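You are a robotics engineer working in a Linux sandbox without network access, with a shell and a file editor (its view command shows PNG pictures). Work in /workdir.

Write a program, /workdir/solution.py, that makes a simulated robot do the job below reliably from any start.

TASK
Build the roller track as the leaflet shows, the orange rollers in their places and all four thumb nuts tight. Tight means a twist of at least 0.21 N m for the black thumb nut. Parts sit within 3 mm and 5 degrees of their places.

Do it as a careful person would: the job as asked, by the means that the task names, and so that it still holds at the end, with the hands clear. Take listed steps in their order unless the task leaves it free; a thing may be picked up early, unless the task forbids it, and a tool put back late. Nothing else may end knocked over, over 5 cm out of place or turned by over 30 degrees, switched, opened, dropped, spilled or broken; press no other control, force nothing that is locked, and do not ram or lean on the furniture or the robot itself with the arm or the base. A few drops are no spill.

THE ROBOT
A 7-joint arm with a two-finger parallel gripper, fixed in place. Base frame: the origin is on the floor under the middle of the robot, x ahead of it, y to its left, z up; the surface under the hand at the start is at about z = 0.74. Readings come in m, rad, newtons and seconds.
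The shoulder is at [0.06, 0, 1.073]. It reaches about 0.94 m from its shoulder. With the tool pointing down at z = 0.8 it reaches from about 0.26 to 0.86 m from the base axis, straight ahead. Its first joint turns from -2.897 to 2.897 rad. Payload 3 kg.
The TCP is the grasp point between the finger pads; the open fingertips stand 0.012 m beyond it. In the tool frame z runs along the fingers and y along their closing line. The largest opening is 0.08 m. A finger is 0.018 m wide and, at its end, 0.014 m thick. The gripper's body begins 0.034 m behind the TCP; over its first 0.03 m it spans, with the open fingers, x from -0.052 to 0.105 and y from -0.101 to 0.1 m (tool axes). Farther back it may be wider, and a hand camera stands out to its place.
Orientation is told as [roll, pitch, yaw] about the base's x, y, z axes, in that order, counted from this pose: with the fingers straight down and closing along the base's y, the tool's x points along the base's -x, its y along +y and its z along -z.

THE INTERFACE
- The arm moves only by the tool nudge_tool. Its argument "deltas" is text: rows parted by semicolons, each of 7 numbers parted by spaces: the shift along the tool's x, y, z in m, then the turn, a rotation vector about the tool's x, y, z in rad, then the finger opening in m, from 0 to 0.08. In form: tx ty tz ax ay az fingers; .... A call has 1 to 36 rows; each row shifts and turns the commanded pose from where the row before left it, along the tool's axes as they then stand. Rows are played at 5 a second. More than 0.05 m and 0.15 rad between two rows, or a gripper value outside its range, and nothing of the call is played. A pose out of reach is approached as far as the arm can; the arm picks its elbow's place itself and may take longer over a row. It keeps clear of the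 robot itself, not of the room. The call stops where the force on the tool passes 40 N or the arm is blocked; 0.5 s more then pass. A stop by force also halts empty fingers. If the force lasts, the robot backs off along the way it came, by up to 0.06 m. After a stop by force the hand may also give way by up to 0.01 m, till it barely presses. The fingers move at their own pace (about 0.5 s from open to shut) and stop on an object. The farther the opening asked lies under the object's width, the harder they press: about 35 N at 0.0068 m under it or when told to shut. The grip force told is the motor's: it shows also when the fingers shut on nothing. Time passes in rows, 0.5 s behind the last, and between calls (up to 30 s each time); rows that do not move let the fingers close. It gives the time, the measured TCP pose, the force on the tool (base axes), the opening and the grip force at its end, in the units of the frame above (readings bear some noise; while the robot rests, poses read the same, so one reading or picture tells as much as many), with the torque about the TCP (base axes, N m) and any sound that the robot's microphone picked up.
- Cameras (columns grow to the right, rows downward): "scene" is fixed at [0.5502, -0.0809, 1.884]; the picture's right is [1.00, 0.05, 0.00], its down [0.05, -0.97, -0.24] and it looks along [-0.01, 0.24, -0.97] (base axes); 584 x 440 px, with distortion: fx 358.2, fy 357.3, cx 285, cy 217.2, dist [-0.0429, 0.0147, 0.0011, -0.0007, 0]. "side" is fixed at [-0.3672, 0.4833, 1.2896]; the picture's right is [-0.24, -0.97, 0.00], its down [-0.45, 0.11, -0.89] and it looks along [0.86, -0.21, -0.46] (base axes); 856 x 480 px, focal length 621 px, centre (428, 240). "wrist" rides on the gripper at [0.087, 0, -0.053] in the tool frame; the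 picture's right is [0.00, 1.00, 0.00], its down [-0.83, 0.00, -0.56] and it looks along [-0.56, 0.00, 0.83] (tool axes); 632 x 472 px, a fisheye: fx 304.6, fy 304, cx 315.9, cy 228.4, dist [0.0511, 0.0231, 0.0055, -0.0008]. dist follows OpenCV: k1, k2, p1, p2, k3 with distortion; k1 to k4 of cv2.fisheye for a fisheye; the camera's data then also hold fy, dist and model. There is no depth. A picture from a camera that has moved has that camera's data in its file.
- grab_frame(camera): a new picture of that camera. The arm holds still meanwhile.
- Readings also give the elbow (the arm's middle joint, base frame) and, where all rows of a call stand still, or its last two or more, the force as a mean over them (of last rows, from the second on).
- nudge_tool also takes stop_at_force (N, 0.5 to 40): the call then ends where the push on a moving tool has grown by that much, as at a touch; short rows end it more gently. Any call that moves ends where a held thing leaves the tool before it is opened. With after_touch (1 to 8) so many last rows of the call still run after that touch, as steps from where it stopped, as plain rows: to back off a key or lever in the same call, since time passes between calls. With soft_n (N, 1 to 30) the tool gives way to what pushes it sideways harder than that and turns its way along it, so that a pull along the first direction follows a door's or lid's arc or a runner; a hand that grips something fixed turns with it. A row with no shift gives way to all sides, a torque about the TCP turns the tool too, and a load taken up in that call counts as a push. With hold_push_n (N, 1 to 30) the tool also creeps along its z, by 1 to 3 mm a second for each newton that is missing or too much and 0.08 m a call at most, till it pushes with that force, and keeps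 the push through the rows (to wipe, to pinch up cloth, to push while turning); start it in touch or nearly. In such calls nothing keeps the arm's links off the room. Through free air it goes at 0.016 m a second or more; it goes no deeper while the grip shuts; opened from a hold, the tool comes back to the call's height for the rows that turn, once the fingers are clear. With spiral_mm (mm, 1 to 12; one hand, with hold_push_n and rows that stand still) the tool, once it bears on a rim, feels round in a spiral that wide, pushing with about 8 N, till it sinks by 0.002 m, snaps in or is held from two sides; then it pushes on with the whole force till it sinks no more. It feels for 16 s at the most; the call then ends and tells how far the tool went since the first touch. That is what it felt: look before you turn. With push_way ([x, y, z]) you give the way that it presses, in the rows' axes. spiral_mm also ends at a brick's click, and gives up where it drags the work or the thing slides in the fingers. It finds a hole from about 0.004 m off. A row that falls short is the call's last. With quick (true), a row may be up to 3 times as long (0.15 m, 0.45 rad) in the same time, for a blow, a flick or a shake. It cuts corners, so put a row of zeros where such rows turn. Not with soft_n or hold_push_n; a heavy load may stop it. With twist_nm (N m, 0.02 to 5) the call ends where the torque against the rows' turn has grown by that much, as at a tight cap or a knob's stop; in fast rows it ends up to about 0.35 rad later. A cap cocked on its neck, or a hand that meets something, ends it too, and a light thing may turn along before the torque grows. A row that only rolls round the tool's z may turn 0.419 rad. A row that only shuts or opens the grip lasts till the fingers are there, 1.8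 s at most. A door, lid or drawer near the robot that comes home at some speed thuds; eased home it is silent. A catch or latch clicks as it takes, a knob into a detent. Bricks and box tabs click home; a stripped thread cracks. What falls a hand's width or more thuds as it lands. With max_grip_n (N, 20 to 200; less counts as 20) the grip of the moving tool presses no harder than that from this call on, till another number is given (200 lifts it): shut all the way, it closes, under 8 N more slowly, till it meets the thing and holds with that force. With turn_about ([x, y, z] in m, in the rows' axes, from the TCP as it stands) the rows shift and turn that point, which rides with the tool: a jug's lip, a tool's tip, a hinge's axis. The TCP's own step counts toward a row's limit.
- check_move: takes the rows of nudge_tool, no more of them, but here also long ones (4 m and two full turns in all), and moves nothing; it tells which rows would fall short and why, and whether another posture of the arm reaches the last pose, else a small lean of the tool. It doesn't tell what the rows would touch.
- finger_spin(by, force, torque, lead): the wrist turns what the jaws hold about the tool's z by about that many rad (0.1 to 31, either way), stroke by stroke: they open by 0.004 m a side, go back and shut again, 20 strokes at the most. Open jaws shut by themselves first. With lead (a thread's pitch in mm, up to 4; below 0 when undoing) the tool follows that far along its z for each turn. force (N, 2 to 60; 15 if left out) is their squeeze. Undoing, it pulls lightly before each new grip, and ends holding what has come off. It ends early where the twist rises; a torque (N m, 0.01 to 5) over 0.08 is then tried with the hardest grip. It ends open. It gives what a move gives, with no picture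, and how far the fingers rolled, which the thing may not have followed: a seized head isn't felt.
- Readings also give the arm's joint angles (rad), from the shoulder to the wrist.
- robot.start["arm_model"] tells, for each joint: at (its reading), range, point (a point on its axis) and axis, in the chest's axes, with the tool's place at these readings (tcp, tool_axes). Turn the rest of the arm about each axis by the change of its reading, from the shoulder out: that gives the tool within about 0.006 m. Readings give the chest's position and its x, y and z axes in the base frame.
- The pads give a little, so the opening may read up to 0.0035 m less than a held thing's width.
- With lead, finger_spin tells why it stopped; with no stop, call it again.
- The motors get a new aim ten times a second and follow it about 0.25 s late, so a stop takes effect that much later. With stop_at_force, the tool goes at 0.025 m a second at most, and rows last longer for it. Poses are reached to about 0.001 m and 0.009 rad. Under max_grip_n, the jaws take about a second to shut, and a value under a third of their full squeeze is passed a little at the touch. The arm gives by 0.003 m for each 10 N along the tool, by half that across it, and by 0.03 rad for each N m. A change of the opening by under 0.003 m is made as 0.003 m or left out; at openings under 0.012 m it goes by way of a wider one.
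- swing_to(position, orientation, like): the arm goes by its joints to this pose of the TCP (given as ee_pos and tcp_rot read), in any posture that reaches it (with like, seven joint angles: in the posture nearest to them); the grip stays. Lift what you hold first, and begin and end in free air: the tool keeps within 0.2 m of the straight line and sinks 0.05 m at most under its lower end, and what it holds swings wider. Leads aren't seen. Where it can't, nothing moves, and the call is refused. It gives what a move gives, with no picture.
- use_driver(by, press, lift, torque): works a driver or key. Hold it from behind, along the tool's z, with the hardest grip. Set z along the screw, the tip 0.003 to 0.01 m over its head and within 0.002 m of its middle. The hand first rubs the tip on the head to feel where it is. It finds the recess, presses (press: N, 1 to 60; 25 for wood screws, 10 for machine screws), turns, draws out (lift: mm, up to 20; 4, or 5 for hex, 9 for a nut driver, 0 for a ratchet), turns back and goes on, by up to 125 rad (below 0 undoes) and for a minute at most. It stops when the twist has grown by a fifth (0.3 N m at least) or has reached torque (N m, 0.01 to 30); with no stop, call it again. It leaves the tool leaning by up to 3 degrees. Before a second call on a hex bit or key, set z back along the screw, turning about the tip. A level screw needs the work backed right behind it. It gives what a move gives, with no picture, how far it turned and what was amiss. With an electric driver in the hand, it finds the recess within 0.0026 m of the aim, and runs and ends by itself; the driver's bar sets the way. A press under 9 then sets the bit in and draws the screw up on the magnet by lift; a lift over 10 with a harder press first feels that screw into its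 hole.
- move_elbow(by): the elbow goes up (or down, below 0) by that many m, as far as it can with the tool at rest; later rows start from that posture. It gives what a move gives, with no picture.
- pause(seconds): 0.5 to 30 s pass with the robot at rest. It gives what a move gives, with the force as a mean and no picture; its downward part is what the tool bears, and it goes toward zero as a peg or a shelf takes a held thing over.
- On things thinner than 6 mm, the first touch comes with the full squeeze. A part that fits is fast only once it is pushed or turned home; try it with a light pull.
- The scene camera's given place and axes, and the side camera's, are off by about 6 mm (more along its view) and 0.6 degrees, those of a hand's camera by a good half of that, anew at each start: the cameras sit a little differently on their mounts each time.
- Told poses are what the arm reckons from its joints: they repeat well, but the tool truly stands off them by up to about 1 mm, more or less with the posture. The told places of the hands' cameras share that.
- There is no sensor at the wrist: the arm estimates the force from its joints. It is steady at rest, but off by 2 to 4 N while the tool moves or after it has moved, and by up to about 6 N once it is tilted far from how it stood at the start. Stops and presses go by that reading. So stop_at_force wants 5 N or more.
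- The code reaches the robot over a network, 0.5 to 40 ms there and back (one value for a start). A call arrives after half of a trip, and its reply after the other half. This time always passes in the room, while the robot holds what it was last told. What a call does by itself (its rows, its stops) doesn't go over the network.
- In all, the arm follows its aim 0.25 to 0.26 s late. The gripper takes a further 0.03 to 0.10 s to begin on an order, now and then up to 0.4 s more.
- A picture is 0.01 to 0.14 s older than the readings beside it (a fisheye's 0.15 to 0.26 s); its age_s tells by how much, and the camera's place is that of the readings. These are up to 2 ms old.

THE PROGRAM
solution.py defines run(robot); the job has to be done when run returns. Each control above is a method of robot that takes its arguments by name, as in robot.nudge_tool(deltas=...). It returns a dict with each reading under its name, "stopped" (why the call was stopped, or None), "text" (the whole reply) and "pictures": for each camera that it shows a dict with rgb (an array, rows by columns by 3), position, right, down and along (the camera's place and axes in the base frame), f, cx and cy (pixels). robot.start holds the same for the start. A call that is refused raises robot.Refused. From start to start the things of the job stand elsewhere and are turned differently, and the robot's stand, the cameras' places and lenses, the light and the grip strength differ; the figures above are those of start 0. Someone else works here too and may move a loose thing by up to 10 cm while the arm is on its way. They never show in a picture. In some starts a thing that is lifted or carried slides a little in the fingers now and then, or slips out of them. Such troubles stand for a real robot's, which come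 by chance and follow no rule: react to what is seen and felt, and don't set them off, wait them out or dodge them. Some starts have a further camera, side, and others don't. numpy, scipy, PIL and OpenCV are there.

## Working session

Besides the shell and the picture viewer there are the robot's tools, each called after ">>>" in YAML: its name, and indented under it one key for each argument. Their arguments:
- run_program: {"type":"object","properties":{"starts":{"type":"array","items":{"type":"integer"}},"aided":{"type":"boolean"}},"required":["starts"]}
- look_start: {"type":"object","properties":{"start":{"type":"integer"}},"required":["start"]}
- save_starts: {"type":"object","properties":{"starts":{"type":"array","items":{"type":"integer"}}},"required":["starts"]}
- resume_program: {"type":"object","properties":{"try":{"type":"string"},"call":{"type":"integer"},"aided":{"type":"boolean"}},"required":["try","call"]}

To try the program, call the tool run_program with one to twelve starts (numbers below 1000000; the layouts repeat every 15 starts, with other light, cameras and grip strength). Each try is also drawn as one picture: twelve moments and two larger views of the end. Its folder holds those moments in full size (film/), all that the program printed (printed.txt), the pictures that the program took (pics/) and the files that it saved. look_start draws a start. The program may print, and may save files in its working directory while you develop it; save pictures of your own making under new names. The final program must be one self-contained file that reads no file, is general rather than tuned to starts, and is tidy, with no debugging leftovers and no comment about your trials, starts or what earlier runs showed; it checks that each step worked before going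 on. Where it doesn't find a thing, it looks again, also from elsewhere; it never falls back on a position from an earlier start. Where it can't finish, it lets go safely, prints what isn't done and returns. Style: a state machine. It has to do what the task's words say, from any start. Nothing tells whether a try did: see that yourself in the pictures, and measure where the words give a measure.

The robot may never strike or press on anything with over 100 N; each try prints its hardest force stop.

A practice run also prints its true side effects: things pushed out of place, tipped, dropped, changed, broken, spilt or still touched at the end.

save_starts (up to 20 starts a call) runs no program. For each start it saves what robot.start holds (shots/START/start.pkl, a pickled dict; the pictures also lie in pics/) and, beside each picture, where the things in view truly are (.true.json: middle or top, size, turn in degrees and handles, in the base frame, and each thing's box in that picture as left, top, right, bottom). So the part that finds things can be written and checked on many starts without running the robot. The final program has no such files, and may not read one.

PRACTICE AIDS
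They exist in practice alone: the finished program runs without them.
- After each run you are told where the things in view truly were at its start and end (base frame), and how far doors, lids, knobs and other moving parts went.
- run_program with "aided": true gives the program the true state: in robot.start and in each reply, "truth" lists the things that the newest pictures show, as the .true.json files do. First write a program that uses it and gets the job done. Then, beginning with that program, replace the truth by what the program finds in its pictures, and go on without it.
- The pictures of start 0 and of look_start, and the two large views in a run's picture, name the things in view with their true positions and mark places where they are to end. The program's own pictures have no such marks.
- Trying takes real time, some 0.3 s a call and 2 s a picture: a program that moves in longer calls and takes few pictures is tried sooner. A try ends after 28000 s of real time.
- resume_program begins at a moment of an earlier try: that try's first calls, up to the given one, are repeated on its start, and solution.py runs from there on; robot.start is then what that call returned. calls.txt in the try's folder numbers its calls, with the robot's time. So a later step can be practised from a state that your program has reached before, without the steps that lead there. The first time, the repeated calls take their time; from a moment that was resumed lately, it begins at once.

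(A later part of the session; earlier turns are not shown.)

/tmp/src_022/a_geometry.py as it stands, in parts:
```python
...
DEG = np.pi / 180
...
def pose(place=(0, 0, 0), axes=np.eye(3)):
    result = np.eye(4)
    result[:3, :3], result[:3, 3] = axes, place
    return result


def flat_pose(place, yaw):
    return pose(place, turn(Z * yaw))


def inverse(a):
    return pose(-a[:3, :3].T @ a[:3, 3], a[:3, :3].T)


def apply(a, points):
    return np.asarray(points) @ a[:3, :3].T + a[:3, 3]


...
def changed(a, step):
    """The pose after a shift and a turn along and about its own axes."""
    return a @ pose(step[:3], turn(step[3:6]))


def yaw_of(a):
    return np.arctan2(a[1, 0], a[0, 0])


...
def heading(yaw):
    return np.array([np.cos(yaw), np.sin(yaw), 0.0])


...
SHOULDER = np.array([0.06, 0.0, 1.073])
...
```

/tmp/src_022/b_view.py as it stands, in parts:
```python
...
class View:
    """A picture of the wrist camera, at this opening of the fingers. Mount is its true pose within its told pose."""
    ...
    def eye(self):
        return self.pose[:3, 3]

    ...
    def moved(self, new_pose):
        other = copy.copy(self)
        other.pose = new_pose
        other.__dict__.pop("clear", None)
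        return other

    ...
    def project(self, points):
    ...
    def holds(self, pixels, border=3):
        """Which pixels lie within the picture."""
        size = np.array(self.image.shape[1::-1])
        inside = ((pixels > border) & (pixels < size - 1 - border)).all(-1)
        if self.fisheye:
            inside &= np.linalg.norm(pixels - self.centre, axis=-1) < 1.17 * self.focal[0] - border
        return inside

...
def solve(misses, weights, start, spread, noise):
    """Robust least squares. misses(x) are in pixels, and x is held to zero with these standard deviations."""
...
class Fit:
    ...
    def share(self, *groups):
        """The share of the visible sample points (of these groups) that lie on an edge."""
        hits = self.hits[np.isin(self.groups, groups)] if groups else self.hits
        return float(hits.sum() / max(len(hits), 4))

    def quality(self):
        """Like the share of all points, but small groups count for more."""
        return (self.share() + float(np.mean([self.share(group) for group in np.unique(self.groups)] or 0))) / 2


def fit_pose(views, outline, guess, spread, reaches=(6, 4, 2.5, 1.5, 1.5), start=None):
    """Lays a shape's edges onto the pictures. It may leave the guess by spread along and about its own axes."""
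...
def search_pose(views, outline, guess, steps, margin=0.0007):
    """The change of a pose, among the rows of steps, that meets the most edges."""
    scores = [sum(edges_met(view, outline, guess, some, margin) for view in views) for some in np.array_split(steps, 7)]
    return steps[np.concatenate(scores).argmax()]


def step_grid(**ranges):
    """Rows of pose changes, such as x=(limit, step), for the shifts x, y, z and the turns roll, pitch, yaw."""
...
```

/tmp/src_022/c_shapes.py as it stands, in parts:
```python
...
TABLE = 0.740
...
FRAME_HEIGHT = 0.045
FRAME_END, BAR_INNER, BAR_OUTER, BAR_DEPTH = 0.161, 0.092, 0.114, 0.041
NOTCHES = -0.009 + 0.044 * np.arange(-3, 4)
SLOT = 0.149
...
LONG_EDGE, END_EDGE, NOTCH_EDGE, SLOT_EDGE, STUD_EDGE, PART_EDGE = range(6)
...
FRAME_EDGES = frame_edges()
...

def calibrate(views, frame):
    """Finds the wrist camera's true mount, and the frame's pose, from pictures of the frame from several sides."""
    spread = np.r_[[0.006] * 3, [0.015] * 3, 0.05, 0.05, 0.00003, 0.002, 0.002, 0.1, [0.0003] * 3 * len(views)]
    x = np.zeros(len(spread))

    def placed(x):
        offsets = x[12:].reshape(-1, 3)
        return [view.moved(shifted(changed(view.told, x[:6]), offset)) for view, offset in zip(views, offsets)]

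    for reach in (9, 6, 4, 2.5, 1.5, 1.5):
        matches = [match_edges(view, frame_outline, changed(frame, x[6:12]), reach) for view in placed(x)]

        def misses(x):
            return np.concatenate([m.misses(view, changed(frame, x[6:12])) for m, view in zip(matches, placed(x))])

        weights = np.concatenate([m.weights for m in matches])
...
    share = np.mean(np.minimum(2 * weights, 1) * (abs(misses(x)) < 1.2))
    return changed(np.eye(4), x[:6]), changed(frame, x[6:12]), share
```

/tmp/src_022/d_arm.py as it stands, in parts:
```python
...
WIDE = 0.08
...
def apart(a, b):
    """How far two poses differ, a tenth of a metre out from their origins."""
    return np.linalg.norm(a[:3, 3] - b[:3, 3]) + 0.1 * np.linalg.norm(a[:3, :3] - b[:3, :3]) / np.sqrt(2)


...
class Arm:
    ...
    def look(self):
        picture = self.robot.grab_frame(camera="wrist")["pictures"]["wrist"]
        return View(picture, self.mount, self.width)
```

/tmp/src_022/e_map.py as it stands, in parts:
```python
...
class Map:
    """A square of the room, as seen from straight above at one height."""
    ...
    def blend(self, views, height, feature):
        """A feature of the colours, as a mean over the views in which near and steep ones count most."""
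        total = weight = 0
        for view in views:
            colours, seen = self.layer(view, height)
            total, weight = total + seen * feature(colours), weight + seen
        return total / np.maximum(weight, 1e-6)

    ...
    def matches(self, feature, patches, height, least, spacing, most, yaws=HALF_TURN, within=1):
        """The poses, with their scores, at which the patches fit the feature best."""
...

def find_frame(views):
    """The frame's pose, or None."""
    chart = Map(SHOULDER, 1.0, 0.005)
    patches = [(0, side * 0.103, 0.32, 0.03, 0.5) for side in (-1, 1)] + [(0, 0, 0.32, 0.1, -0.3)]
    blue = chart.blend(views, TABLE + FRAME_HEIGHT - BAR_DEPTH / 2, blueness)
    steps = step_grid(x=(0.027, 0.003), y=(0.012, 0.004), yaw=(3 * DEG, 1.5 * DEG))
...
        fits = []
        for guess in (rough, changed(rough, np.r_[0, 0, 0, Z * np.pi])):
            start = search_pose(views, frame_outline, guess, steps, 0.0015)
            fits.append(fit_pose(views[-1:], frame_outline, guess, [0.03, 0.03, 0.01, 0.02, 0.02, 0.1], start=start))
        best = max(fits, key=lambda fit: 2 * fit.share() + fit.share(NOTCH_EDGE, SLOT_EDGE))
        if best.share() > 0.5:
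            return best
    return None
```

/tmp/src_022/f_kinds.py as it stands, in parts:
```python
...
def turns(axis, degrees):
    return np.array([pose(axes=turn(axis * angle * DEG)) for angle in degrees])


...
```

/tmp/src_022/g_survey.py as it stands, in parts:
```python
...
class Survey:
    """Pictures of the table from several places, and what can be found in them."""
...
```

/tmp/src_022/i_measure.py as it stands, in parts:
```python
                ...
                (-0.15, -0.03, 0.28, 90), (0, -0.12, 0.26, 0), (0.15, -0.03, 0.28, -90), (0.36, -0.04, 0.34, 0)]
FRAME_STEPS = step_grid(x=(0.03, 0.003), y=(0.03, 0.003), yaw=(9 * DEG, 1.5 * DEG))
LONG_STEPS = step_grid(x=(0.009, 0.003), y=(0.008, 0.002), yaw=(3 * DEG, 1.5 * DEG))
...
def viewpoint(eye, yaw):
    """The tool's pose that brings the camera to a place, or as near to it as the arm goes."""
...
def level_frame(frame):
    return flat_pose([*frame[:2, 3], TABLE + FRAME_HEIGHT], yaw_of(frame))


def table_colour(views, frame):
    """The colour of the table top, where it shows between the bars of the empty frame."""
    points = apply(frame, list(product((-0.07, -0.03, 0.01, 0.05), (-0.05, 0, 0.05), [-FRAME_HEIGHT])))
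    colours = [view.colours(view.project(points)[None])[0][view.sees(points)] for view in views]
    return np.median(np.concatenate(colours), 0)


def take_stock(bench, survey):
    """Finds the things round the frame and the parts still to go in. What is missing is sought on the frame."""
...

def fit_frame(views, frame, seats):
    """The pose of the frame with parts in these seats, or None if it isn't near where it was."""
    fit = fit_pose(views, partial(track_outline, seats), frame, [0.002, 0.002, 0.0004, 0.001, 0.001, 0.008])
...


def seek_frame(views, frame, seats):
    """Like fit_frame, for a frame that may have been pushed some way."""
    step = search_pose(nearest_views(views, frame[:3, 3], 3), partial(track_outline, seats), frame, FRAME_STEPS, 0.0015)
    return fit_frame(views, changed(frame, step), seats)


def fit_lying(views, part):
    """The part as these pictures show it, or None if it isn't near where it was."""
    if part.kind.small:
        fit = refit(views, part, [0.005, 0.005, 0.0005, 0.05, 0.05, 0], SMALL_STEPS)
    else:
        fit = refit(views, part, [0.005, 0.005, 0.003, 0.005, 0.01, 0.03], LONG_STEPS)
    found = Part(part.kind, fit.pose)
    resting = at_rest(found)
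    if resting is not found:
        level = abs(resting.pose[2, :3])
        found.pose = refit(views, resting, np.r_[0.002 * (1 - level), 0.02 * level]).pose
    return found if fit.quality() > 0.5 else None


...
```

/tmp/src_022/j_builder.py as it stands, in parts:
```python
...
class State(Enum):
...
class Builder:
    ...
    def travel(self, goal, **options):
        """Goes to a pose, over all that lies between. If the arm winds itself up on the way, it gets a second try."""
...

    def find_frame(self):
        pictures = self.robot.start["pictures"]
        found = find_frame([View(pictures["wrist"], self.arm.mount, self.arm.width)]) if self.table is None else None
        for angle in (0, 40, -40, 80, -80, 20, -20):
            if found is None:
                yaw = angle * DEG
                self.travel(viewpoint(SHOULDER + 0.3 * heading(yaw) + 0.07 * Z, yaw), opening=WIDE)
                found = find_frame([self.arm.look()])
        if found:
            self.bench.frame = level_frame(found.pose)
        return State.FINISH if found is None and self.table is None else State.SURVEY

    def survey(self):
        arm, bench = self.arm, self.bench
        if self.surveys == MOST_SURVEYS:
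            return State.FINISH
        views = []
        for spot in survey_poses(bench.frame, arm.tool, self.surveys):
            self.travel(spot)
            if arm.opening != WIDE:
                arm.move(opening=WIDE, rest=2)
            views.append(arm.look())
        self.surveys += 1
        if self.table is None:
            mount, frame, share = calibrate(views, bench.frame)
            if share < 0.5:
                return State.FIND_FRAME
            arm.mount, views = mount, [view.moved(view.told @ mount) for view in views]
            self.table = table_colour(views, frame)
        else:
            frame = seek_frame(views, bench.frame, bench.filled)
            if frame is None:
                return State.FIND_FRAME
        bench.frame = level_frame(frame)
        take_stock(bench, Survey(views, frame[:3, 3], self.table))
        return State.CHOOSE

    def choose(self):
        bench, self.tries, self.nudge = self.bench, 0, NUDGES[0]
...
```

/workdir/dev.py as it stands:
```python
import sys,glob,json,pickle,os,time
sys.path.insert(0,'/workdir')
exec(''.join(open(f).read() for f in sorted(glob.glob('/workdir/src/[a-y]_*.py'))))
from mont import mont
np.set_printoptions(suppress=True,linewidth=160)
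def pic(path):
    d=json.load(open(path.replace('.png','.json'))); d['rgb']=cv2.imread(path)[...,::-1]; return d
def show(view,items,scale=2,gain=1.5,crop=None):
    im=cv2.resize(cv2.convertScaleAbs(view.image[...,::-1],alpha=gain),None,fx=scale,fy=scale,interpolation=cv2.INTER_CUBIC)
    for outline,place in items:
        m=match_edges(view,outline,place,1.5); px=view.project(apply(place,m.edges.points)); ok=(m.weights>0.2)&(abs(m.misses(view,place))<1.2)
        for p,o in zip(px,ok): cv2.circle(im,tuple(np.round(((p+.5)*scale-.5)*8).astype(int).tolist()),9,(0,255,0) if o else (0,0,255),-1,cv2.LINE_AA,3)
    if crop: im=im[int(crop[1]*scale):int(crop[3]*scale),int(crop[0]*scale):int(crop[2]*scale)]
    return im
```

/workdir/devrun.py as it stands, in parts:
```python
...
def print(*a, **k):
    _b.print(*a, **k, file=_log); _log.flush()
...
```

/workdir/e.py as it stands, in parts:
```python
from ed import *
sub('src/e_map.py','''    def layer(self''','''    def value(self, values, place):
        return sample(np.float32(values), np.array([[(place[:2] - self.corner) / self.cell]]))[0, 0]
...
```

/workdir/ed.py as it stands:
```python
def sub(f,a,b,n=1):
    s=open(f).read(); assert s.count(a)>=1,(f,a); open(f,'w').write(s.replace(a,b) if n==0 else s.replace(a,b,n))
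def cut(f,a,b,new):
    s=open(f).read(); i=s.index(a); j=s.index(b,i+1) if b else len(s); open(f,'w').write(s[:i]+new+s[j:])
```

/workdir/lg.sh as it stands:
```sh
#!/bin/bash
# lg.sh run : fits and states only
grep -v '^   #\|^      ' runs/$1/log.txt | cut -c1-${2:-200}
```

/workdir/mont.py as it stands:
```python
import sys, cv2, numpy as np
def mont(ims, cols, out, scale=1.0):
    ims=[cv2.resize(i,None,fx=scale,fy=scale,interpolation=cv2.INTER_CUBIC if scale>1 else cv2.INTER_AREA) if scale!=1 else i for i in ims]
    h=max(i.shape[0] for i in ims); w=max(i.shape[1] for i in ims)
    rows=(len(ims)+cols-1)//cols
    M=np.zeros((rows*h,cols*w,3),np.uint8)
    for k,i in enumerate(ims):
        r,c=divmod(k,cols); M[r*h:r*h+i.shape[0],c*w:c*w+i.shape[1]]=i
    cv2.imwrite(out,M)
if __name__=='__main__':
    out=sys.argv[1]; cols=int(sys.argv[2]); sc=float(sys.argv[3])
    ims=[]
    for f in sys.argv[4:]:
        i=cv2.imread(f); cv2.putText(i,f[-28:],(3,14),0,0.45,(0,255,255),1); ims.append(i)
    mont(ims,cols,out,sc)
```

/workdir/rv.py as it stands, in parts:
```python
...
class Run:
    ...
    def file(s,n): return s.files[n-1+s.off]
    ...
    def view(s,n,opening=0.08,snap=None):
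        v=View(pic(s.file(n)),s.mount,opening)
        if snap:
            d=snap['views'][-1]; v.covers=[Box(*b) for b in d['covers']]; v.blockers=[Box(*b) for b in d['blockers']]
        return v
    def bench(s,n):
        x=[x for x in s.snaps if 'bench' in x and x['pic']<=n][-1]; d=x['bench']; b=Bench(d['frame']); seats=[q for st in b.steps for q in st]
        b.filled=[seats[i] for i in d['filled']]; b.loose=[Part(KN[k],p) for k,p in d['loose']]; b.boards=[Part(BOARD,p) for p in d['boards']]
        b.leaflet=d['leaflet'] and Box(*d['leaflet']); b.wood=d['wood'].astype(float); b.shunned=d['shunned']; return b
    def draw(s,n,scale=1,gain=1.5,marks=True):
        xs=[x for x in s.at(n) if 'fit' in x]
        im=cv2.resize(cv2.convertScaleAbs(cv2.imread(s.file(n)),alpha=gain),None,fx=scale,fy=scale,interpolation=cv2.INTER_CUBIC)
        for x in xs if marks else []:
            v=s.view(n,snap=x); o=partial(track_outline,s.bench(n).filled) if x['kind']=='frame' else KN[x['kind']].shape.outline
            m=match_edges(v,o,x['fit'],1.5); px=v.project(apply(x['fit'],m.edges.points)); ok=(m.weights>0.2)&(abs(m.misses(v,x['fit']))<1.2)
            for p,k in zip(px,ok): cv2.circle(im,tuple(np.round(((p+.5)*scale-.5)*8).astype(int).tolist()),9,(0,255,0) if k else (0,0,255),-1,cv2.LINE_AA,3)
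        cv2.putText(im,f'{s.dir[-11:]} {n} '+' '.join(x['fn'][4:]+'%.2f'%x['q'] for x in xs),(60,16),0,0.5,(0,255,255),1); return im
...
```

```bash
cd /workdir && ./lg.sh 022_start46 220 | head -60; cat rv.py t28.py
```

```text
== FIND_FRAME 
== SURVEY 
   mount [-1.7 -2.5 -9.6 mm; -0.3 0.1 0.1 deg] frame [0.6926 0.3484 0.785 ] -45.480530120580035 cpu 80
== CHOOSE 
   plan orange roller from [0.3079 0.5824 0.766 ] to [ 0.035  0.    -0.006] offset -0 tilt -0 short 0
== INSPECT orange roller
   fit_lying @11 OK q 0.98 0.98 n 80:1.0 22:1.0 [-0.3 -0.2 -0.0 mm; 0.0 0.0 -0.1 deg]
== GRASP orange roller
   fit_held @12 OK q 0.88 1.00 n 63:1.0 12:1.0 [0.7 0.5 0.9 mm; 0.0 0.0 0.2 deg] [0.7 0.5 0.9 mm; 0.0 0.0 0.2 deg]
== CARRY orange roller
== ALIGN orange roller
   fit_held @13 OK q 0.96 0.97 n 64:1.0 12:1.0 [-0.0 0.0 -0.0 mm; -0.0 0.0 -0.0 deg] [-0.1 0.1 -0.5 mm; 0.0 0.5 0.0 deg]
   fit_frame @13 FAIL q 0.37 n 108:0.7 53:0.1 28:0.7 12:0.0 87:0.1 [0.2 -0.5 -0.3 mm; -0.0 -0.0 -0.0 deg]
   fit_held @14 OK q 1.00 1.00 n 63:1.0 12:1.0 [-0.0 0.0 -0.1 mm; 0.0 0.0 -0.0 deg] [-0.1 0.0 -0.5 mm; -0.0 0.3 -0.0 deg]
   fit_frame @14 FAIL q 0.28 n 114:0.6 50:0.1 25:0.4 8:0.0 123:0.1 [0.2 -0.2 0.0 mm; 0.0 -0.0 -0.0 deg]
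!! align>PUT_BACK orange roller @14
== PUT_BACK orange roller
!! put_back>SURVEY orange roller @14
== SURVEY 
   fit_frame @24 FAIL q 0.39 n 1354:0.7 537:0.1 255:0.8 58:0.0 941:0.2 [-0.1 0.1 -0.1 mm; 0.0 -0.0 -0.0 deg]
!! survey>FIND_FRAME orange roller @24
   mount [-1.7 -2.5 -9.6 mm; -0.3 0.1 0.1 deg] frame [0.6926 0.3484 0.785 ] -45.480530120580035 cpu 5
== FIND_FRAME orange roller
== SURVEY 
   fit_frame @35 OK q 0.92 n 1567:0.9 624:1.0 311:1.0 74:1.0 1067:0.8 [0.3 0.4 0.0 mm; 0.0 0.0 0.1 deg]
   mount [-1.7 -2.5 -9.6 mm; -0.3 0.1 0.1 deg] frame [0.6312 0.411  0.785 ] -45.4822698367632 cpu 56
== CHOOSE 
   plan grey roller from [0.2819 0.5464 0.766 ] to [-0.053  0.    -0.006] offset -0 tilt -0 short 0
== INSPECT grey roller
   fit_lying @36 OK q 0.97 0.97 n 80:1.0 22:1.0 [-0.3 -0.7 -0.0 mm; 0.0 0.0 -0.2 deg]
== GRASP grey roller
   fit_held @37 OK q 0.85 1.00 n 63:1.0 12:1.0 [0.7 0.5 0.9 mm; -0.0 0.1 -0.0 deg] [0.7 0.5 0.9 mm; -0.0 0.1 -0.0 deg]
== CARRY grey roller
== ALIGN grey roller
   fit_held @38 OK q 0.98 0.97 n 63:1.0 12:1.0 [-0.0 0.0 -0.0 mm; 0.0 0.0 -0.0 deg] [-0.2 0.0 -0.3 mm; -0.0 0.5 -0.0 deg]
   fit_frame @38 OK q 0.97 n 110:1.0 44:1.0 28:1.0 6:1.0 89:0.9 [-0.2 -0.4 0.0 mm; 0.0 0.0 -0.0 deg]
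   fit_held @39 OK q 1.00 0.99 n 63:1.0 12:1.0 [0.0 0.0 0.0 mm; -0.0 -0.0 -0.0 deg] [0.1 0.0 0.1 mm; 0.0 -0.2 -0.0 deg]
   fit_frame @39 OK q 0.86 n 55:1.0 34:1.0 12:0.3 6:0.8 8:0.9 [0.3 0.2 0.0 mm; 0.0 0.0 0.1 deg]
== INSERT grey roller
   fit_held @40 OK q 1.00 1.00 n 64:1.0 12:1.0 [0.0 -0.0 0.0 mm; -0.0 -0.0 -0.0 deg] [0.1 -0.0 0.2 mm; 0.0 -0.1 -0.0 deg]
== RELEASE grey roller
== CHECK grey roller
   fit_seated @42 OK q 1.00 n 160:1.0 39:1.0 [0.3 -0.1 0.7 mm; -0.0 0.2 -0.2 deg]
== CHOOSE 
   plan orange roller from [0.3855 0.6896 0.766 ] to [ 0.035  0.    -0.006] offset -0 tilt -0 short 0
== INSPECT orange roller
   fit_lying @43 OK q 0.98 0.97 n 80:1.0 23:1.0 [-0.1 -0.2 -0.0 mm; 0.0 0.0 -0.1 deg]
== GRASP orange roller
   fit_held @44 OK q 1.00 1.00 n 63:1.0 12:1.0 [0.7 0.5 0.1 mm; 0.0 0.0 -0.1 deg] [0.6 0.5 0.7 mm; 0.0 -0.0 -0.1 deg]
== CARRY orange roller
== ALIGN orange roller
   fit_held @45 OK q 0.99 0.99 n 64:1.0 12:1.0 [-0.0 0.0 0.1 mm; 0.0 0.0 -0.0 deg] [-0.3 -0.0 0.3 mm; -0.0 0.4 -0.0 deg]
   fit_frame @45 OK q 0.96 n 101:1.0 53:1.0 26:0.9 12:1.0 91:0.9 35:0.9 [0.0 -0.2 0.0 mm; 0.0 0.0 -0.0 deg]
   fit_held @46 OK q 1.00 1.00 n 63:1.0 12:1.0 [-0.0 0.0 0.1 mm; -0.0 0.0 0.0 deg] [-0.1 -0.0 0.6 mm; 0.0 -0.1 -0.0 deg]
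   fit_frame @46 OK q 0.76 n 50:1.0 34:1.0 14:0.1 6:0.8 12:0.4 28:0.8 [-0.3 0.1 0.0 mm; 0.0 0.0 -0.0 deg]
== INSERT orange roller
   fit_held @47 OK q 1.00 1.00 n 63:1.0 12:1.0 [-0.0 -0.0 0.1 mm; -0.0 0.0 -0.0 deg] [-0.0 -0.1 0.7 mm; 0.0 -0.2 -0.0 deg]
== RELEASE orange roller
== CHECK orange roller
   fit_seated @49 OK q 1.00 n 160:1.0 39:1.0 [0.4 -0.5 0.5 mm; -0.0 0.1 -0.1 deg]
from dev import *
KN={k.name:k for k in (GREY_ROLLER,ORANGE_ROLLER,END_STOP,KEEPER,RAIL,SPACER,NUT,BOARD)}
class Run:
    def __init__(s,name):
        s.dir='/workdir/runs/'+name; s.snaps=pickle.load(open(s.dir+'/snaps.pkl','rb'))
        s.files=sorted(glob.glob(s.dir+'/pics/*wrist.png'),key=lambda f:int(os.path.basename(f).split('_')[0])); s.mount=next((x['mount'] for x in s.snaps if x['fn']=='survey'),np.eye(4))
        s.off=1 if os.path.basename(s.files[0]).startswith('000') else 0
    def file(s,n): return s.files[n-1+s.off]
    def at(s,n,fn=None): return [x for x in s.snaps if x['pic']==n and (fn is None or x['fn']==fn)]
    def view(s,n,opening=0.08,snap=None):
        v=View(pic(s.file(n)),s.mount,opening)
        if snap:
            d=snap['views'][-1]; v.covers=[Box(*b) for b in d['covers']]; v.blockers=[Box(*b) for b in d['blockers']]
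        return v
    def bench(s,n):
        x=[x for x in s.snaps if 'bench' in x and x['pic']<=n][-1]; d=x['bench']; b=Bench(d['frame']); seats=[q for st in b.steps for q in st]
        b.filled=[seats[i] for i in d['filled']]; b.loose=[Part(KN[k],p) for k,p in d['loose']]; b.boards=[Part(BOARD,p) for p in d['boards']]
        b.leaflet=d['leaflet'] and Box(*d['leaflet']); b.wood=d['wood'].astype(float); b.shunned=d['shunned']; return b
    def draw(s,n,scale=1,gain=1.5,marks=True):
        xs=[x for x in s.at(n) if 'fit' in x]
        im=cv2.resize(cv2.convertScaleAbs(cv2.imread(s.file(n)),alpha=gain),None,fx=scale,fy=scale,interpolation=cv2.INTER_CUBIC)
        for x in xs if marks else []:
            v=s.view(n,snap=x); o=partial(track_outline,s.bench(n).filled) if x['kind']=='frame' else KN[x['kind']].shape.outline
            m=match_edges(v,o,x['fit'],1.5); px=v.project(apply(x['fit'],m.edges.points)); ok=(m.weights>0.2)&(abs(m.misses(v,x['fit']))<1.2)
            for p,k in zip(px,ok): cv2.circle(im,tuple(np.round(((p+.5)*scale-.5)*8).astype(int).tolist()),9,(0,255,0) if k else (0,0,255),-1,cv2.LINE_AA,3)
        cv2.putText(im,f'{s.dir[-11:]} {n} '+' '.join(x['fn'][4:]+'%.2f'%x['q'] for x in xs),(60,16),0,0.5,(0,255,255),1); return im
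if __name__=='__main__':
    # rv.py cols scale run:pic,pic ...
    ims=[]
    for a in sys.argv[3:]:
        r,ps=a.split(':'); R=Run(r); ims+=[R.draw(abs(int(p)),float(sys.argv[2]),marks=int(p)>0) for p in ps.split(',')]
    mont(ims,int(sys.argv[1]),'v/rv.png')
import re,sys
# t28.py run from to : condensed log between two pictures
L=open('runs/'+sys.argv[1]+'/log.txt').read().split('\n'); a,b=sys.argv[2:4]
i=next(k for k,l in enumerate(L) if l.endswith('grab '+a)); j=next(k for k,l in enumerate(L) if l.endswith('grab '+b))
for l in L[i-6:j+3]:
    if l.startswith('      ') or 'grab' in l: continue
    l=re.sub(r' T \[[^]]*\]| t [\d.]+| J \[.*|stop_at_force| mm| deg','',l).replace(', ',' ')
    if len(sys.argv)>4 and l.startswith('   #') and '=' not in l: continue
    print(l[:170])
```

```bash
cd /workdir && ls runs/022_start33/pics | head -8; cat dev.py; python3 - <<'EOF'
from rv import *
ims=[]
for r in ('022_start33','022_start46'):
    R=Run(r); print(R.off,R.files[0])
    ims+=[cv2.imread(R.files[0]),R.draw(8,1,marks=False)]
mont(ims,2,'v/rv.png')
EOF
```

```text
000_scene.json
000_scene.png
000_side.json
000_side.png
000_wrist.json
000_wrist.png
003_wrist.json
003_wrist.png
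import sys,glob,json,pickle,os,time
sys.path.insert(0,'/workdir')
exec(''.join(open(f).read() for f in sorted(glob.glob('/workdir/src/[a-y]_*.py'))))
from mont import mont
np.set_printoptions(suppress=True,linewidth=160)
def pic(path):
    d=json.load(open(path.replace('.png','.json'))); d['rgb']=cv2.imread(path)[...,::-1]; return d
def show(view,items,scale=2,gain=1.5,crop=None):
    im=cv2.resize(cv2.convertScaleAbs(view.image[...,::-1],alpha=gain),None,fx=scale,fy=scale,interpolation=cv2.INTER_CUBIC)
    for outline,place in items:
        m=match_edges(view,outline,place,1.5); px=view.project(apply(place,m.edges.points)); ok=(m.weights>0.2)&(abs(m.misses(view,place))<1.2)
        for p,o in zip(px,ok): cv2.circle(im,tuple(np.round(((p+.5)*scale-.5)*8).astype(int).tolist()),9,(0,255,0) if o else (0,0,255),-1,cv2.LINE_AA,3)
    if crop: im=im[int(crop[1]*scale):int(crop[3]*scale),int(crop[0]*scale):int(crop[2]*scale)]
    return im
1 /workdir/runs/022_start33/pics/000_wrist.png
1 /workdir/runs/022_start46/pics/000_wrist.png
```

View /workdir/v/rv.png

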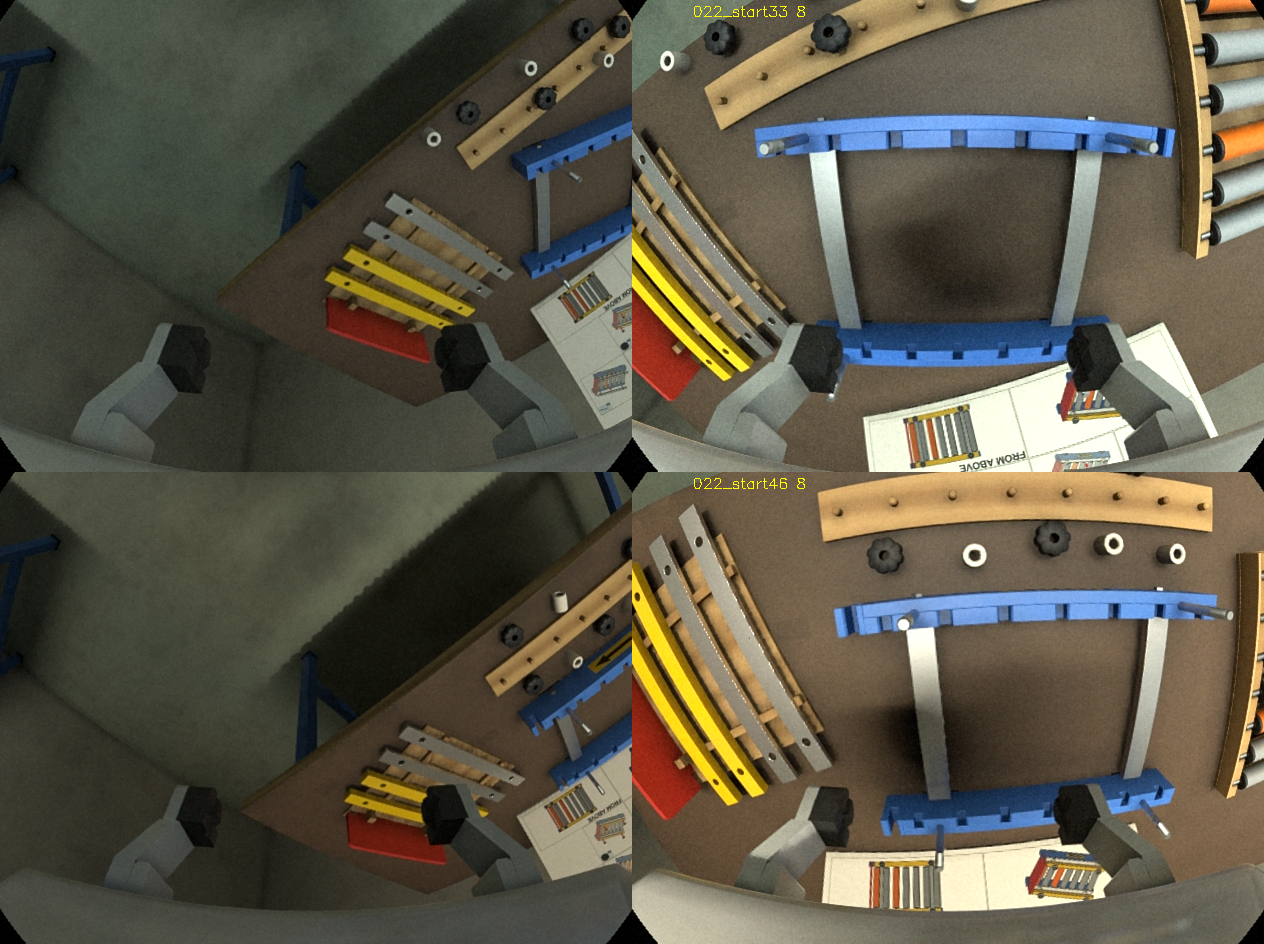

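```bash
cd /workdir && python3 - <<'EOF'
from ed import *
C,I,J,E='src/c_shapes.py','src/i_measure.py','src/j_builder.py','src/e_map.py'
sub(C,"NOTCHES = -0.009 + 0.044 * np.arange(-3, 4)","NOTCH_PITCH = 0.044\nNOTCHES = -0.009 + NOTCH_PITCH * np.arange(-3, 4)")
sub(C,'''def calibrate(views, frame):''','''def lookalikes(frame, ways):
    """The frame's poses that put notches in the same places: shifted by whole notches, and turned by these angles."""
    middle = pose(NOTCHES.mean() * X)
    return [frame @ middle @ flat_pose(k * NOTCH_PITCH * X, way) @ inverse(middle) for way in ways for k in range(-3, 4)]


def calibrate(views, frame):''')
EOF
cat > t46.py <<'EOF'
from rv import *
SP=[0.002,0.002,0.0004,0.001,0.001,0.008]
def first_survey(R):
    x=[x for x in R.snaps if x['fn']=='survey'][0]; n=x['pic']
    return [View(pic(R.file(k)),np.eye(4),0.08) for k in range(n-9,n+1)], x
for name in sys.argv[1:]:
    R=Run(name); views,x=first_survey(R); frame=x['bench']['frame']; o=partial(track_outline,[])
    out=[]
    for vs in (views,[v.moved(v.told@x['mount']) for v in views]):
        t=time.process_time()
        q=[fit_pose(vs,o,g,SP).quality() for g in lookalikes(frame,(0,np.pi))]
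        k=np.argsort(q)[::-1]; out.append('best %d %.2f next %d %.2f (%.0fs)'%(k[0],q[k[0]],k[1],q[k[1]],time.process_time()-t))
    print(name,*out,x['mount'][:3,3].round(4)*1e3,flush=True)
EOF
export OMP_NUM_THREADS=1; L=$(ls -d runs/022_* | xargs -n1 basename); python3 t46.py $(echo $L | cut -d' ' -f1-6) & python3 t46.py $(echo $L | cut -d' ' -f7-12); wait
```

```text
022_start33 best 10 0.82 next 3 0.63 (6s) best 10 0.95 next 3 0.71 (6s) [-2.3 -1.7  5. ]
022_start42 best 3 0.80 next 10 0.60 (6s) best 3 0.91 next 10 0.67 (6s) [2.8 0.1 3.8]
022_start34 best 3 0.58 next 10 0.46 (5s) best 3 0.92 next 10 0.68 (5s) [ 2.8  1.5 -0.1]
022_start43 best 3 0.56 next 10 0.41 (5s) best 3 0.92 next 10 0.69 (6s) [-0.4 -0.2  3.4]
022_start35 best 3 0.79 next 10 0.62 (5s) best 3 0.92 next 10 0.70 (5s) [ 1.4  2.2 -0.7]
022_start44 best 3 0.68 next 10 0.49 (5s) best 3 0.93 next 10 0.70 (5s) [-2.1 -0.6  1.2]
022_start36 best 3 0.56 next 10 0.41 (6s) best 3 0.93 next 10 0.68 (5s) [-1.8  0.8 -0.2]
022_start45 best 3 0.81 next 10 0.59 (6s) best 3 0.92 next 10 0.68 (5s) [-1.9 -2.4  1.4]
022_start37 best 3 0.48 next 10 0.34 (5s) best 3 0.91 next 10 0.69 (5s) [3.8 0.5 4.2]
022_start46 best 1 0.75 next 8 0.54 (5s) best 1 0.92 next 8 0.67 (5s) [-1.7 -2.5 -9.6]
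022_start38 best 3 0.74 next 10 0.57 (6s) best 3 0.92 next 10 0.68 (6s) [3.7 1.5 1. ]
022_start47 best 3 0.78 next 10 0.57 (7s) best 3 0.93 next 10 0.68 (6s) [-2.   0.3 -1.1]
```

```bash
cd /workdir && python3 - <<'EOF'
from ed import *
C,I,J,E='src/c_shapes.py','src/i_measure.py','src/j_builder.py','src/e_map.py'
cut(C,"def lookalikes","\n\ndef calibrate",'''def lookalikes(frame, yaws):
    """The frame's poses that have their notches in the same places: shifted by whole notches, and turned so."""
    middle = pose(NOTCHES.mean() * X)
    steps = [flat_pose(k * NOTCH_PITCH * X, yaw) for yaw in yaws for k in range(-3, 4)]
    return [frame @ middle @ step @ inverse(middle) for step in steps]
''')
sub(C,"Finds the wrist camera's true mount, and the frame's pose, from pictures of the frame from several sides.","The wrist camera's true mount, from pictures of the empty frame from several sides.")
cut(C,"    share = np.mean(np.minimum(2 * weights",None,"    return changed(np.eye(4), x[:6])\n\n")
sub(C,'''        weights = np.concatenate([m.weights for m in matches])
        x = solve(misses, weights, x, spread, 0.6 * reach)''','''        x = solve(misses, np.concatenate([m.weights for m in matches]), x, spread, 0.6 * reach)''')
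cut(E,"def find_frame(views):",None,'''def find_frame(view):
    """The rough pose of the frame, if the whole of it is in the picture, or None."""
    chart = Map(SHOULDER, 1.0, 0.005)
    patches = [(0, side * 0.103, 0.32, 0.03, 0.5) for side in (-1, 1)] + [(0, 0, 0.32, 0.1, -0.3)]
    blue = chart.blend([view], TABLE + FRAME_HEIGHT - BAR_DEPTH / 2, blueness)
    steps = step_grid(x=(0.027, 0.003), y=(0.012, 0.004), yaw=(3 * DEG, 1.5 * DEG))
    for _, rough in chart.matches(blue, patches, TABLE + FRAME_HEIGHT, least=0.45, spacing=0.1, most=3):
        start = search_pose([view], frame_outline, rough, steps, 0.0015)
        fit = fit_pose([view], frame_outline, rough, [0.03, 0.03, 0.01, 0.02, 0.02, 0.1], start=start)
        if fit.share(LONG_EDGE) > 0.5 and view.holds(view.project(apply(fit.pose, FRAME_EDGES.points))).all():
            return fit.pose
    return None
''')
cut(I,"def fit_frame(views","def fit_lying",'''def fit_frame(views, frame, seats):
    """The pose of the frame with parts in these seats, or None if it isn't near where it was."""
    fit = fit_pose(views, partial(track_outline, seats), frame, FRAME_SPREAD)
    return level_frame(fit.pose) if fit.share() > 0.45 else None


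def seek_frame(views, frame, seats):
    """The best fit of a frame that may lie some way off. While it is empty, it may also lie end for end."""
    outline = partial(track_outline, seats)
    rough = changed(frame, search_pose(views[-4:], outline, frame, FRAME_STEPS, 0.0015))
    guesses = lookalikes(rough, [0] if seats else [0, np.pi])
    return max((fit_pose(views, outline, guess, FRAME_SPREAD) for guess in guesses), key=Fit.quality)


''')
sub(I,"FRAME_STEPS =","FRAME_SPREAD = (0.002, 0.002, 0.0004, 0.001, 0.001, 0.008)\nFRAME_STEPS =")
cut(J,"    def find_frame(self):","    def survey(self):",'''    def find_frame(self):
        """Looks round till the frame shows. Once it has been surveyed, its last place is worth another survey."""
        arm, first = self.arm, self.surveys == 0
        frame = find_frame(View(self.robot.start["pictures"]["wrist"], arm.mount, arm.width)) if first else None
        for yaw in np.array([0, 40, -40, 80, -80, 20, -20, 60, -60]) * DEG:
            if frame is None:
                self.travel(viewpoint(SHOULDER + 0.3 * heading(yaw) + 0.07 * Z, yaw), opening=WIDE)
                frame = find_frame(arm.look())
        if frame is not None:
            # One picture hardly tells the frame's ends apart. A frame with parts in it lies the same way round as before.
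            ways = [frame @ twin for twin in turns(Z, (0, 180))]
            self.bench.frame = level_frame(max(ways, key=lambda way: way[:3, 0] @ self.bench.frame[:3, 0]))
        return State.FINISH if frame is None and first else State.SURVEY

''')
cut(J,"        if self.table is None:\n            mount, frame, share","        return State.CHOOSE\n\n    def choose",'''        mount = arm.mount
        if self.table is None:
            mount = calibrate(views, seek_frame(views, bench.frame, []).pose)
            views = [view.moved(view.told @ mount) for view in views]
        fit = seek_frame(views, bench.frame, bench.filled)
        if fit.quality() < 0.6:
            return State.FIND_FRAME
        arm.mount, bench.frame = mount, level_frame(fit.pose)
        if self.table is None:
            self.table = table_colour(views, bench.frame)
        take_stock(bench, Survey(views, bench.frame[:3, 3], self.table))
''')
sub(J,"            # One picture hardly tells the frame's ends apart. A frame with parts in it lies the same way round as before.\n",
      "            # One picture hardly tells the frame's ends apart, so it is taken to lie the same way round as before.\n")
EOF
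cat > t47.py <<'EOF'
# find_frame on single pictures; first survey from poor guesses; re-surveys
from rv import *
import re
mode=sys.argv[1]; rng=np.random.default_rng(int(time.time()*1e3)%10000)
def truth(name):
    R=Run(name); xs=[x for x in R.snaps if x['fn']=='survey' and x['table'] is not None]; f=xs[0]['bench']['frame']
    if name=='022_start33': f=lookalikes(f,[np.pi])[3]
    if name=='022_start46': f=lookalikes(f,[0])[1]
    return R,xs,f
def d(a,b):
    e=inverse(a)@b; return '[%.1f %.1f; %.1f]'%(e[0,3]*1e3,e[1,3]*1e3,yaw_of(e)/DEG)
for name in sys.argv[2:]:
    R,xs,f=truth(name); n=xs[0]['pic']
    if mode=='a':
        out=[]
        for k in range(0,n-9):
            g=find_frame(View(pic(R.file(k)),np.eye(4),0.08)); out.append('-' if g is None else d(f,g))
        print(name,*out,flush=True)
    if mode=='b':
        views=[View(pic(R.file(k)),np.eye(4),0.08) for k in range(n-9,n+1)]; t=time.process_time()
        g=f@flat_pose([rng.uniform(-.09,.09),rng.uniform(-.015,.015),0],rng.uniform(-.07,.07)+np.pi*rng.integers(2))
        mount=calibrate(views,seek_frame(views,g,[]).pose); views=[v.moved(v.told@mount) for v in views]; fit=seek_frame(views,g,[])
        print(name,d(f,g),'->',d(f,fit.pose),'q %.2f'%fit.quality(),'dmount',((mount-xs[0]['mount'])[:3,3]*1e3).round(1),'%.0fs'%(time.process_time()-t),flush=True)
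    if mode=='c':
        for x in xs[1:3]:
            n=x['pic']; b=R.bench(n-1); f=x['bench']['frame']; views=[R.view(k) for k in range(n-9,n+1)]
            g=f@flat_pose([rng.uniform(-.09,.09),rng.uniform(-.02,.02),0],rng.uniform(-.1,.1)); fit=seek_frame(views,g,b.filled)
            print(name,len(b.filled),d(f,g),'->',d(f,fit.pose),'q %.2f'%fit.quality(),flush=True)
EOF
export OMP_NUM_THREADS=1; python3 t47.py a $(ls -d runs/018_* runs/019_* | xargs -n1 basename) > /tmp/a1 & python3 t47.py a $(ls -d runs/021_* runs/022_* | xargs -n1 basename) > /tmp/a2; wait; cat /tmp/a1 /tmp/a2 | paste - - 
```

```text
018_start1 [-14.3 2.8; 179.8]	018_start10 [2.4 -4.8; -179.9]
018_start11 [0.8 -1.0; -179.9]	018_start12 [2.1 -0.4; 0.2]
018_start13 -	018_start14 [0.1 0.0; -180.0]
018_start2 -	018_start4 [3.2 -0.4; -179.8]
018_start5 [-18.4 -3.7; 179.8]	018_start6 [2.0 -7.0; 179.9]
018_start7 [2.3 -2.1; 179.9]	018_start9 [-4.1 5.0; -0.2]
019_start13 -	019_start15 [-1.9 9.1; 179.5]
019_start16 [-3.2 -5.5; -180.0]	019_start17 [1.1 -1.6; -179.9]
019_start18 [3.4 -0.6; 0.1]	019_start19 [-2.9 -0.4; -179.8]
019_start20 [1.1 3.0; 180.0]	019_start24 [3.7 5.3; -0.2]
019_start25 [-13.2 0.7; 179.6]	019_start26 [5.5 3.1; 179.9]
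019_start27 [2.7 -5.1; 0.1]	019_start8 -
021_start17 [1.1 -1.7; -179.9]	021_start21 [2.3 2.0; 180.0]
021_start22 [-18.3 -0.2; -179.7]	021_start23 [4.7 -1.0; -179.8]
021_start28 [-21.4 -0.2; -179.8]	021_start29 [2.5 -2.1; 179.0]
021_start30 [-1.0 -3.6; -179.8]	021_start31 -
021_start32 [1.1 -0.1; -179.9]	021_start39 -
021_start40 [3.7 3.1; 179.6]	021_start41 [-13.0 3.7; -179.9]
022_start33 -	022_start34 -
022_start35 [-16.0 -1.2; 179.9]	022_start36 [-20.0 -1.4; -179.7]
022_start37 [1.1 -4.0; 179.7]	022_start38 [-16.8 -1.2; -179.9]
022_start42 [1.3 4.6; -0.0]	022_start43 -
022_start44 [-1.7 -1.2; 180.0]	022_start45 [-0.6 1.0; -179.8]
022_start46 -	022_start47 -
```

```bash
cd /workdir && export OMP_NUM_THREADS=1; python3 t47.py b $(ls -d runs/018_* runs/019_* | xargs -n1 basename | awk 'NR%2') > /tmp/a1 & python3 t47.py b $(ls -d runs/021_* runs/022_* | xargs -n1 basename | tail -13) > /tmp/a2; wait; cat /tmp/a1 /tmp/a2
```

```text
018_start1 [31.6 -8.6; 178.5] -> [0.1 -0.0; 180.0] q 0.53 dmount [ 0.1 -2.   6.1] 27s
018_start11 [89.2 -10.7; 176.6] -> [0.0 0.0; 0.0] q 0.93 dmount [ 0.   1.4 -3.6] 26s
018_start13 [-57.5 -4.2; -2.7] -> [0.1 -0.0; 0.0] q 0.93 dmount [-0.   0.2 -0.1] 26s
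018_start2 [21.0 -11.8; -179.5] -> [0.1 -0.1; -180.0] q 0.51 dmount [-0.   0.8 -1.7] 24s
018_start5 [-89.2 -1.0; -176.2] -> [0.1 -0.0; 0.0] q 0.93 dmount [ 0.  -0.3  1.2] 26s
018_start7 [17.4 -5.2; 177.6] -> [0.1 -0.1; 180.0] q 0.52 dmount [ 0.  -0.1  0.5] 31s
019_start13 [-10.3 -6.7; -177.0] -> [0.1 -0.0; 0.0] q 0.93 dmount [-0.   0.2  0. ] 28s
019_start16 [-40.6 9.2; -1.9] -> [0.1 0.0; 0.0] q 0.92 dmount [ 0.   0.1 -0.2] 29s
019_start18 [-41.7 -12.9; 179.7] -> [-0.0 0.0; 0.0] q 0.93 dmount [-0. -1.  3.] 29s
019_start20 [70.0 -6.4; 2.2] -> [0.1 -0.1; -0.0] q 0.92 dmount [ 0.  -1.   2.8] 27s
019_start25 [-2.3 -1.0; 3.7] -> [0.1 -0.0; 0.0] q 0.92 dmount [-0.  -0.9  2.5] 26s
019_start27 [-75.8 -7.6; 177.5] -> [-0.1 0.1; 0.0] q 0.94 dmount [-0.  -0.4  0.7] 28s
021_start41 [50.1 11.5; -177.9] -> [0.1 -0.1; 0.0] q 0.94 dmount [ 0.  -1.6  3.6] 25s
022_start33 [84.7 -12.5; 177.0] -> [-0.3 0.1; 0.0] q 0.95 dmount [-0.   1.  -3.4] 23s
022_start34 [85.1 4.5; -2.2] -> [0.1 -0.0; 0.0] q 0.92 dmount [ 0.  -0.3  0.7] 25s
022_start35 [13.6 0.9; 3.5] -> [0.1 -0.0; 0.0] q 0.92 dmount [-0.  -0.3  0.6] 22s
022_start36 [85.6 -1.7; 2.1] -> [0.1 -0.0; 0.0] q 0.93 dmount [ 0.  -0.6  1.3] 26s
022_start37 [10.8 -1.8; 3.5] -> [0.1 0.0; 0.0] q 0.91 dmount [ 0.   1.2 -3.2] 29s
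022_start38 [22.1 6.2; 3.3] -> [0.1 -0.1; 0.0] q 0.92 dmount [-0.   0.4 -1.3] 28s
022_start42 [4.1 -10.3; 2.7] -> [-0.1 0.1; 0.0] q 0.91 dmount [-0.   1.1 -2.4] 31s
022_start43 [39.7 6.6; 176.2] -> [0.1 -0.0; 0.0] q 0.93 dmount [ 0.   0.4 -1.5] 29s
022_start44 [-42.5 8.9; 176.1] -> [0.1 0.0; 0.0] q 0.93 dmount [ 0.   0.  -0.2] 26s
022_start45 [73.0 6.9; 1.8] -> [-0.0 -0.0; -0.0] q 0.92 dmount [ 0.   0.4 -1.3] 28s
022_start46 [-60.8 -8.9; -1.1] -> [0.2 -0.1; -0.0] q 0.92 dmount [ 0.3 -1.3  3.4] 27s
022_start47 [79.4 3.8; 0.3] -> [0.0 0.0; 0.0] q 0.93 dmount [ 0.  -0.4  1.2] 29s
```

```bash
cd /workdir && export OMP_NUM_THREADS=1; python3 t47.py c $(ls -d runs/018_* runs/019_* | xargs -n1 basename) > /tmp/a1 & python3 t47.py c $(ls -d runs/021_* runs/022_* | xargs -n1 basename | grep -v '022_start33\|022_start46') > /tmp/a2; wait; cat /tmp/a1 /tmp/a2
```

```text
018_start10 18 [-5.2 -13.6; -2.6] -> [-0.0 -0.1; -0.0] q 0.79
018_start10 18 [-13.3 -11.6; 3.5] -> [0.0 -0.1; -0.0] q 0.80
018_start13 8 [22.4 -13.7; 5.7] -> [-0.0 -0.0; 0.0] q 0.90
018_start13 15 [-12.8 15.9; -4.6] -> [-0.0 -0.1; 0.0] q 0.81
019_start15 18 [-5.3 -5.9; 2.2] -> [0.0 -0.0; 0.0] q 0.79
019_start16 14 [58.4 -16.4; 0.8] -> [-0.0 -0.0; -0.0] q 0.85
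019_start18 13 [-61.9 -17.9; 1.1] -> [-0.0 -0.0; -0.0] q 0.86
019_start24 17 [-84.2 -1.8; 1.8] -> [0.0 -0.0; 0.0] q 0.88
019_start24 18 [77.8 -5.2; -3.7] -> [0.0 -0.0; 0.0] q 0.82
021_start17 5 [42.9 -4.5; -0.2] -> [0.0 -0.0; -0.0] q 0.88
021_start29 15 [56.4 14.8; -1.5] -> [0.0 0.0; 0.0] q 0.83
021_start40 18 [-44.7 -2.4; -2.5] -> [-0.0 -0.0; -0.0] q 0.81
022_start42 12 [28.4 -14.0; -2.9] -> [-0.0 -0.0; 0.0] q 0.89
022_start47 8 [-89.9 1.8; 1.9] -> [-0.0 0.0; 0.0] q 0.88
```

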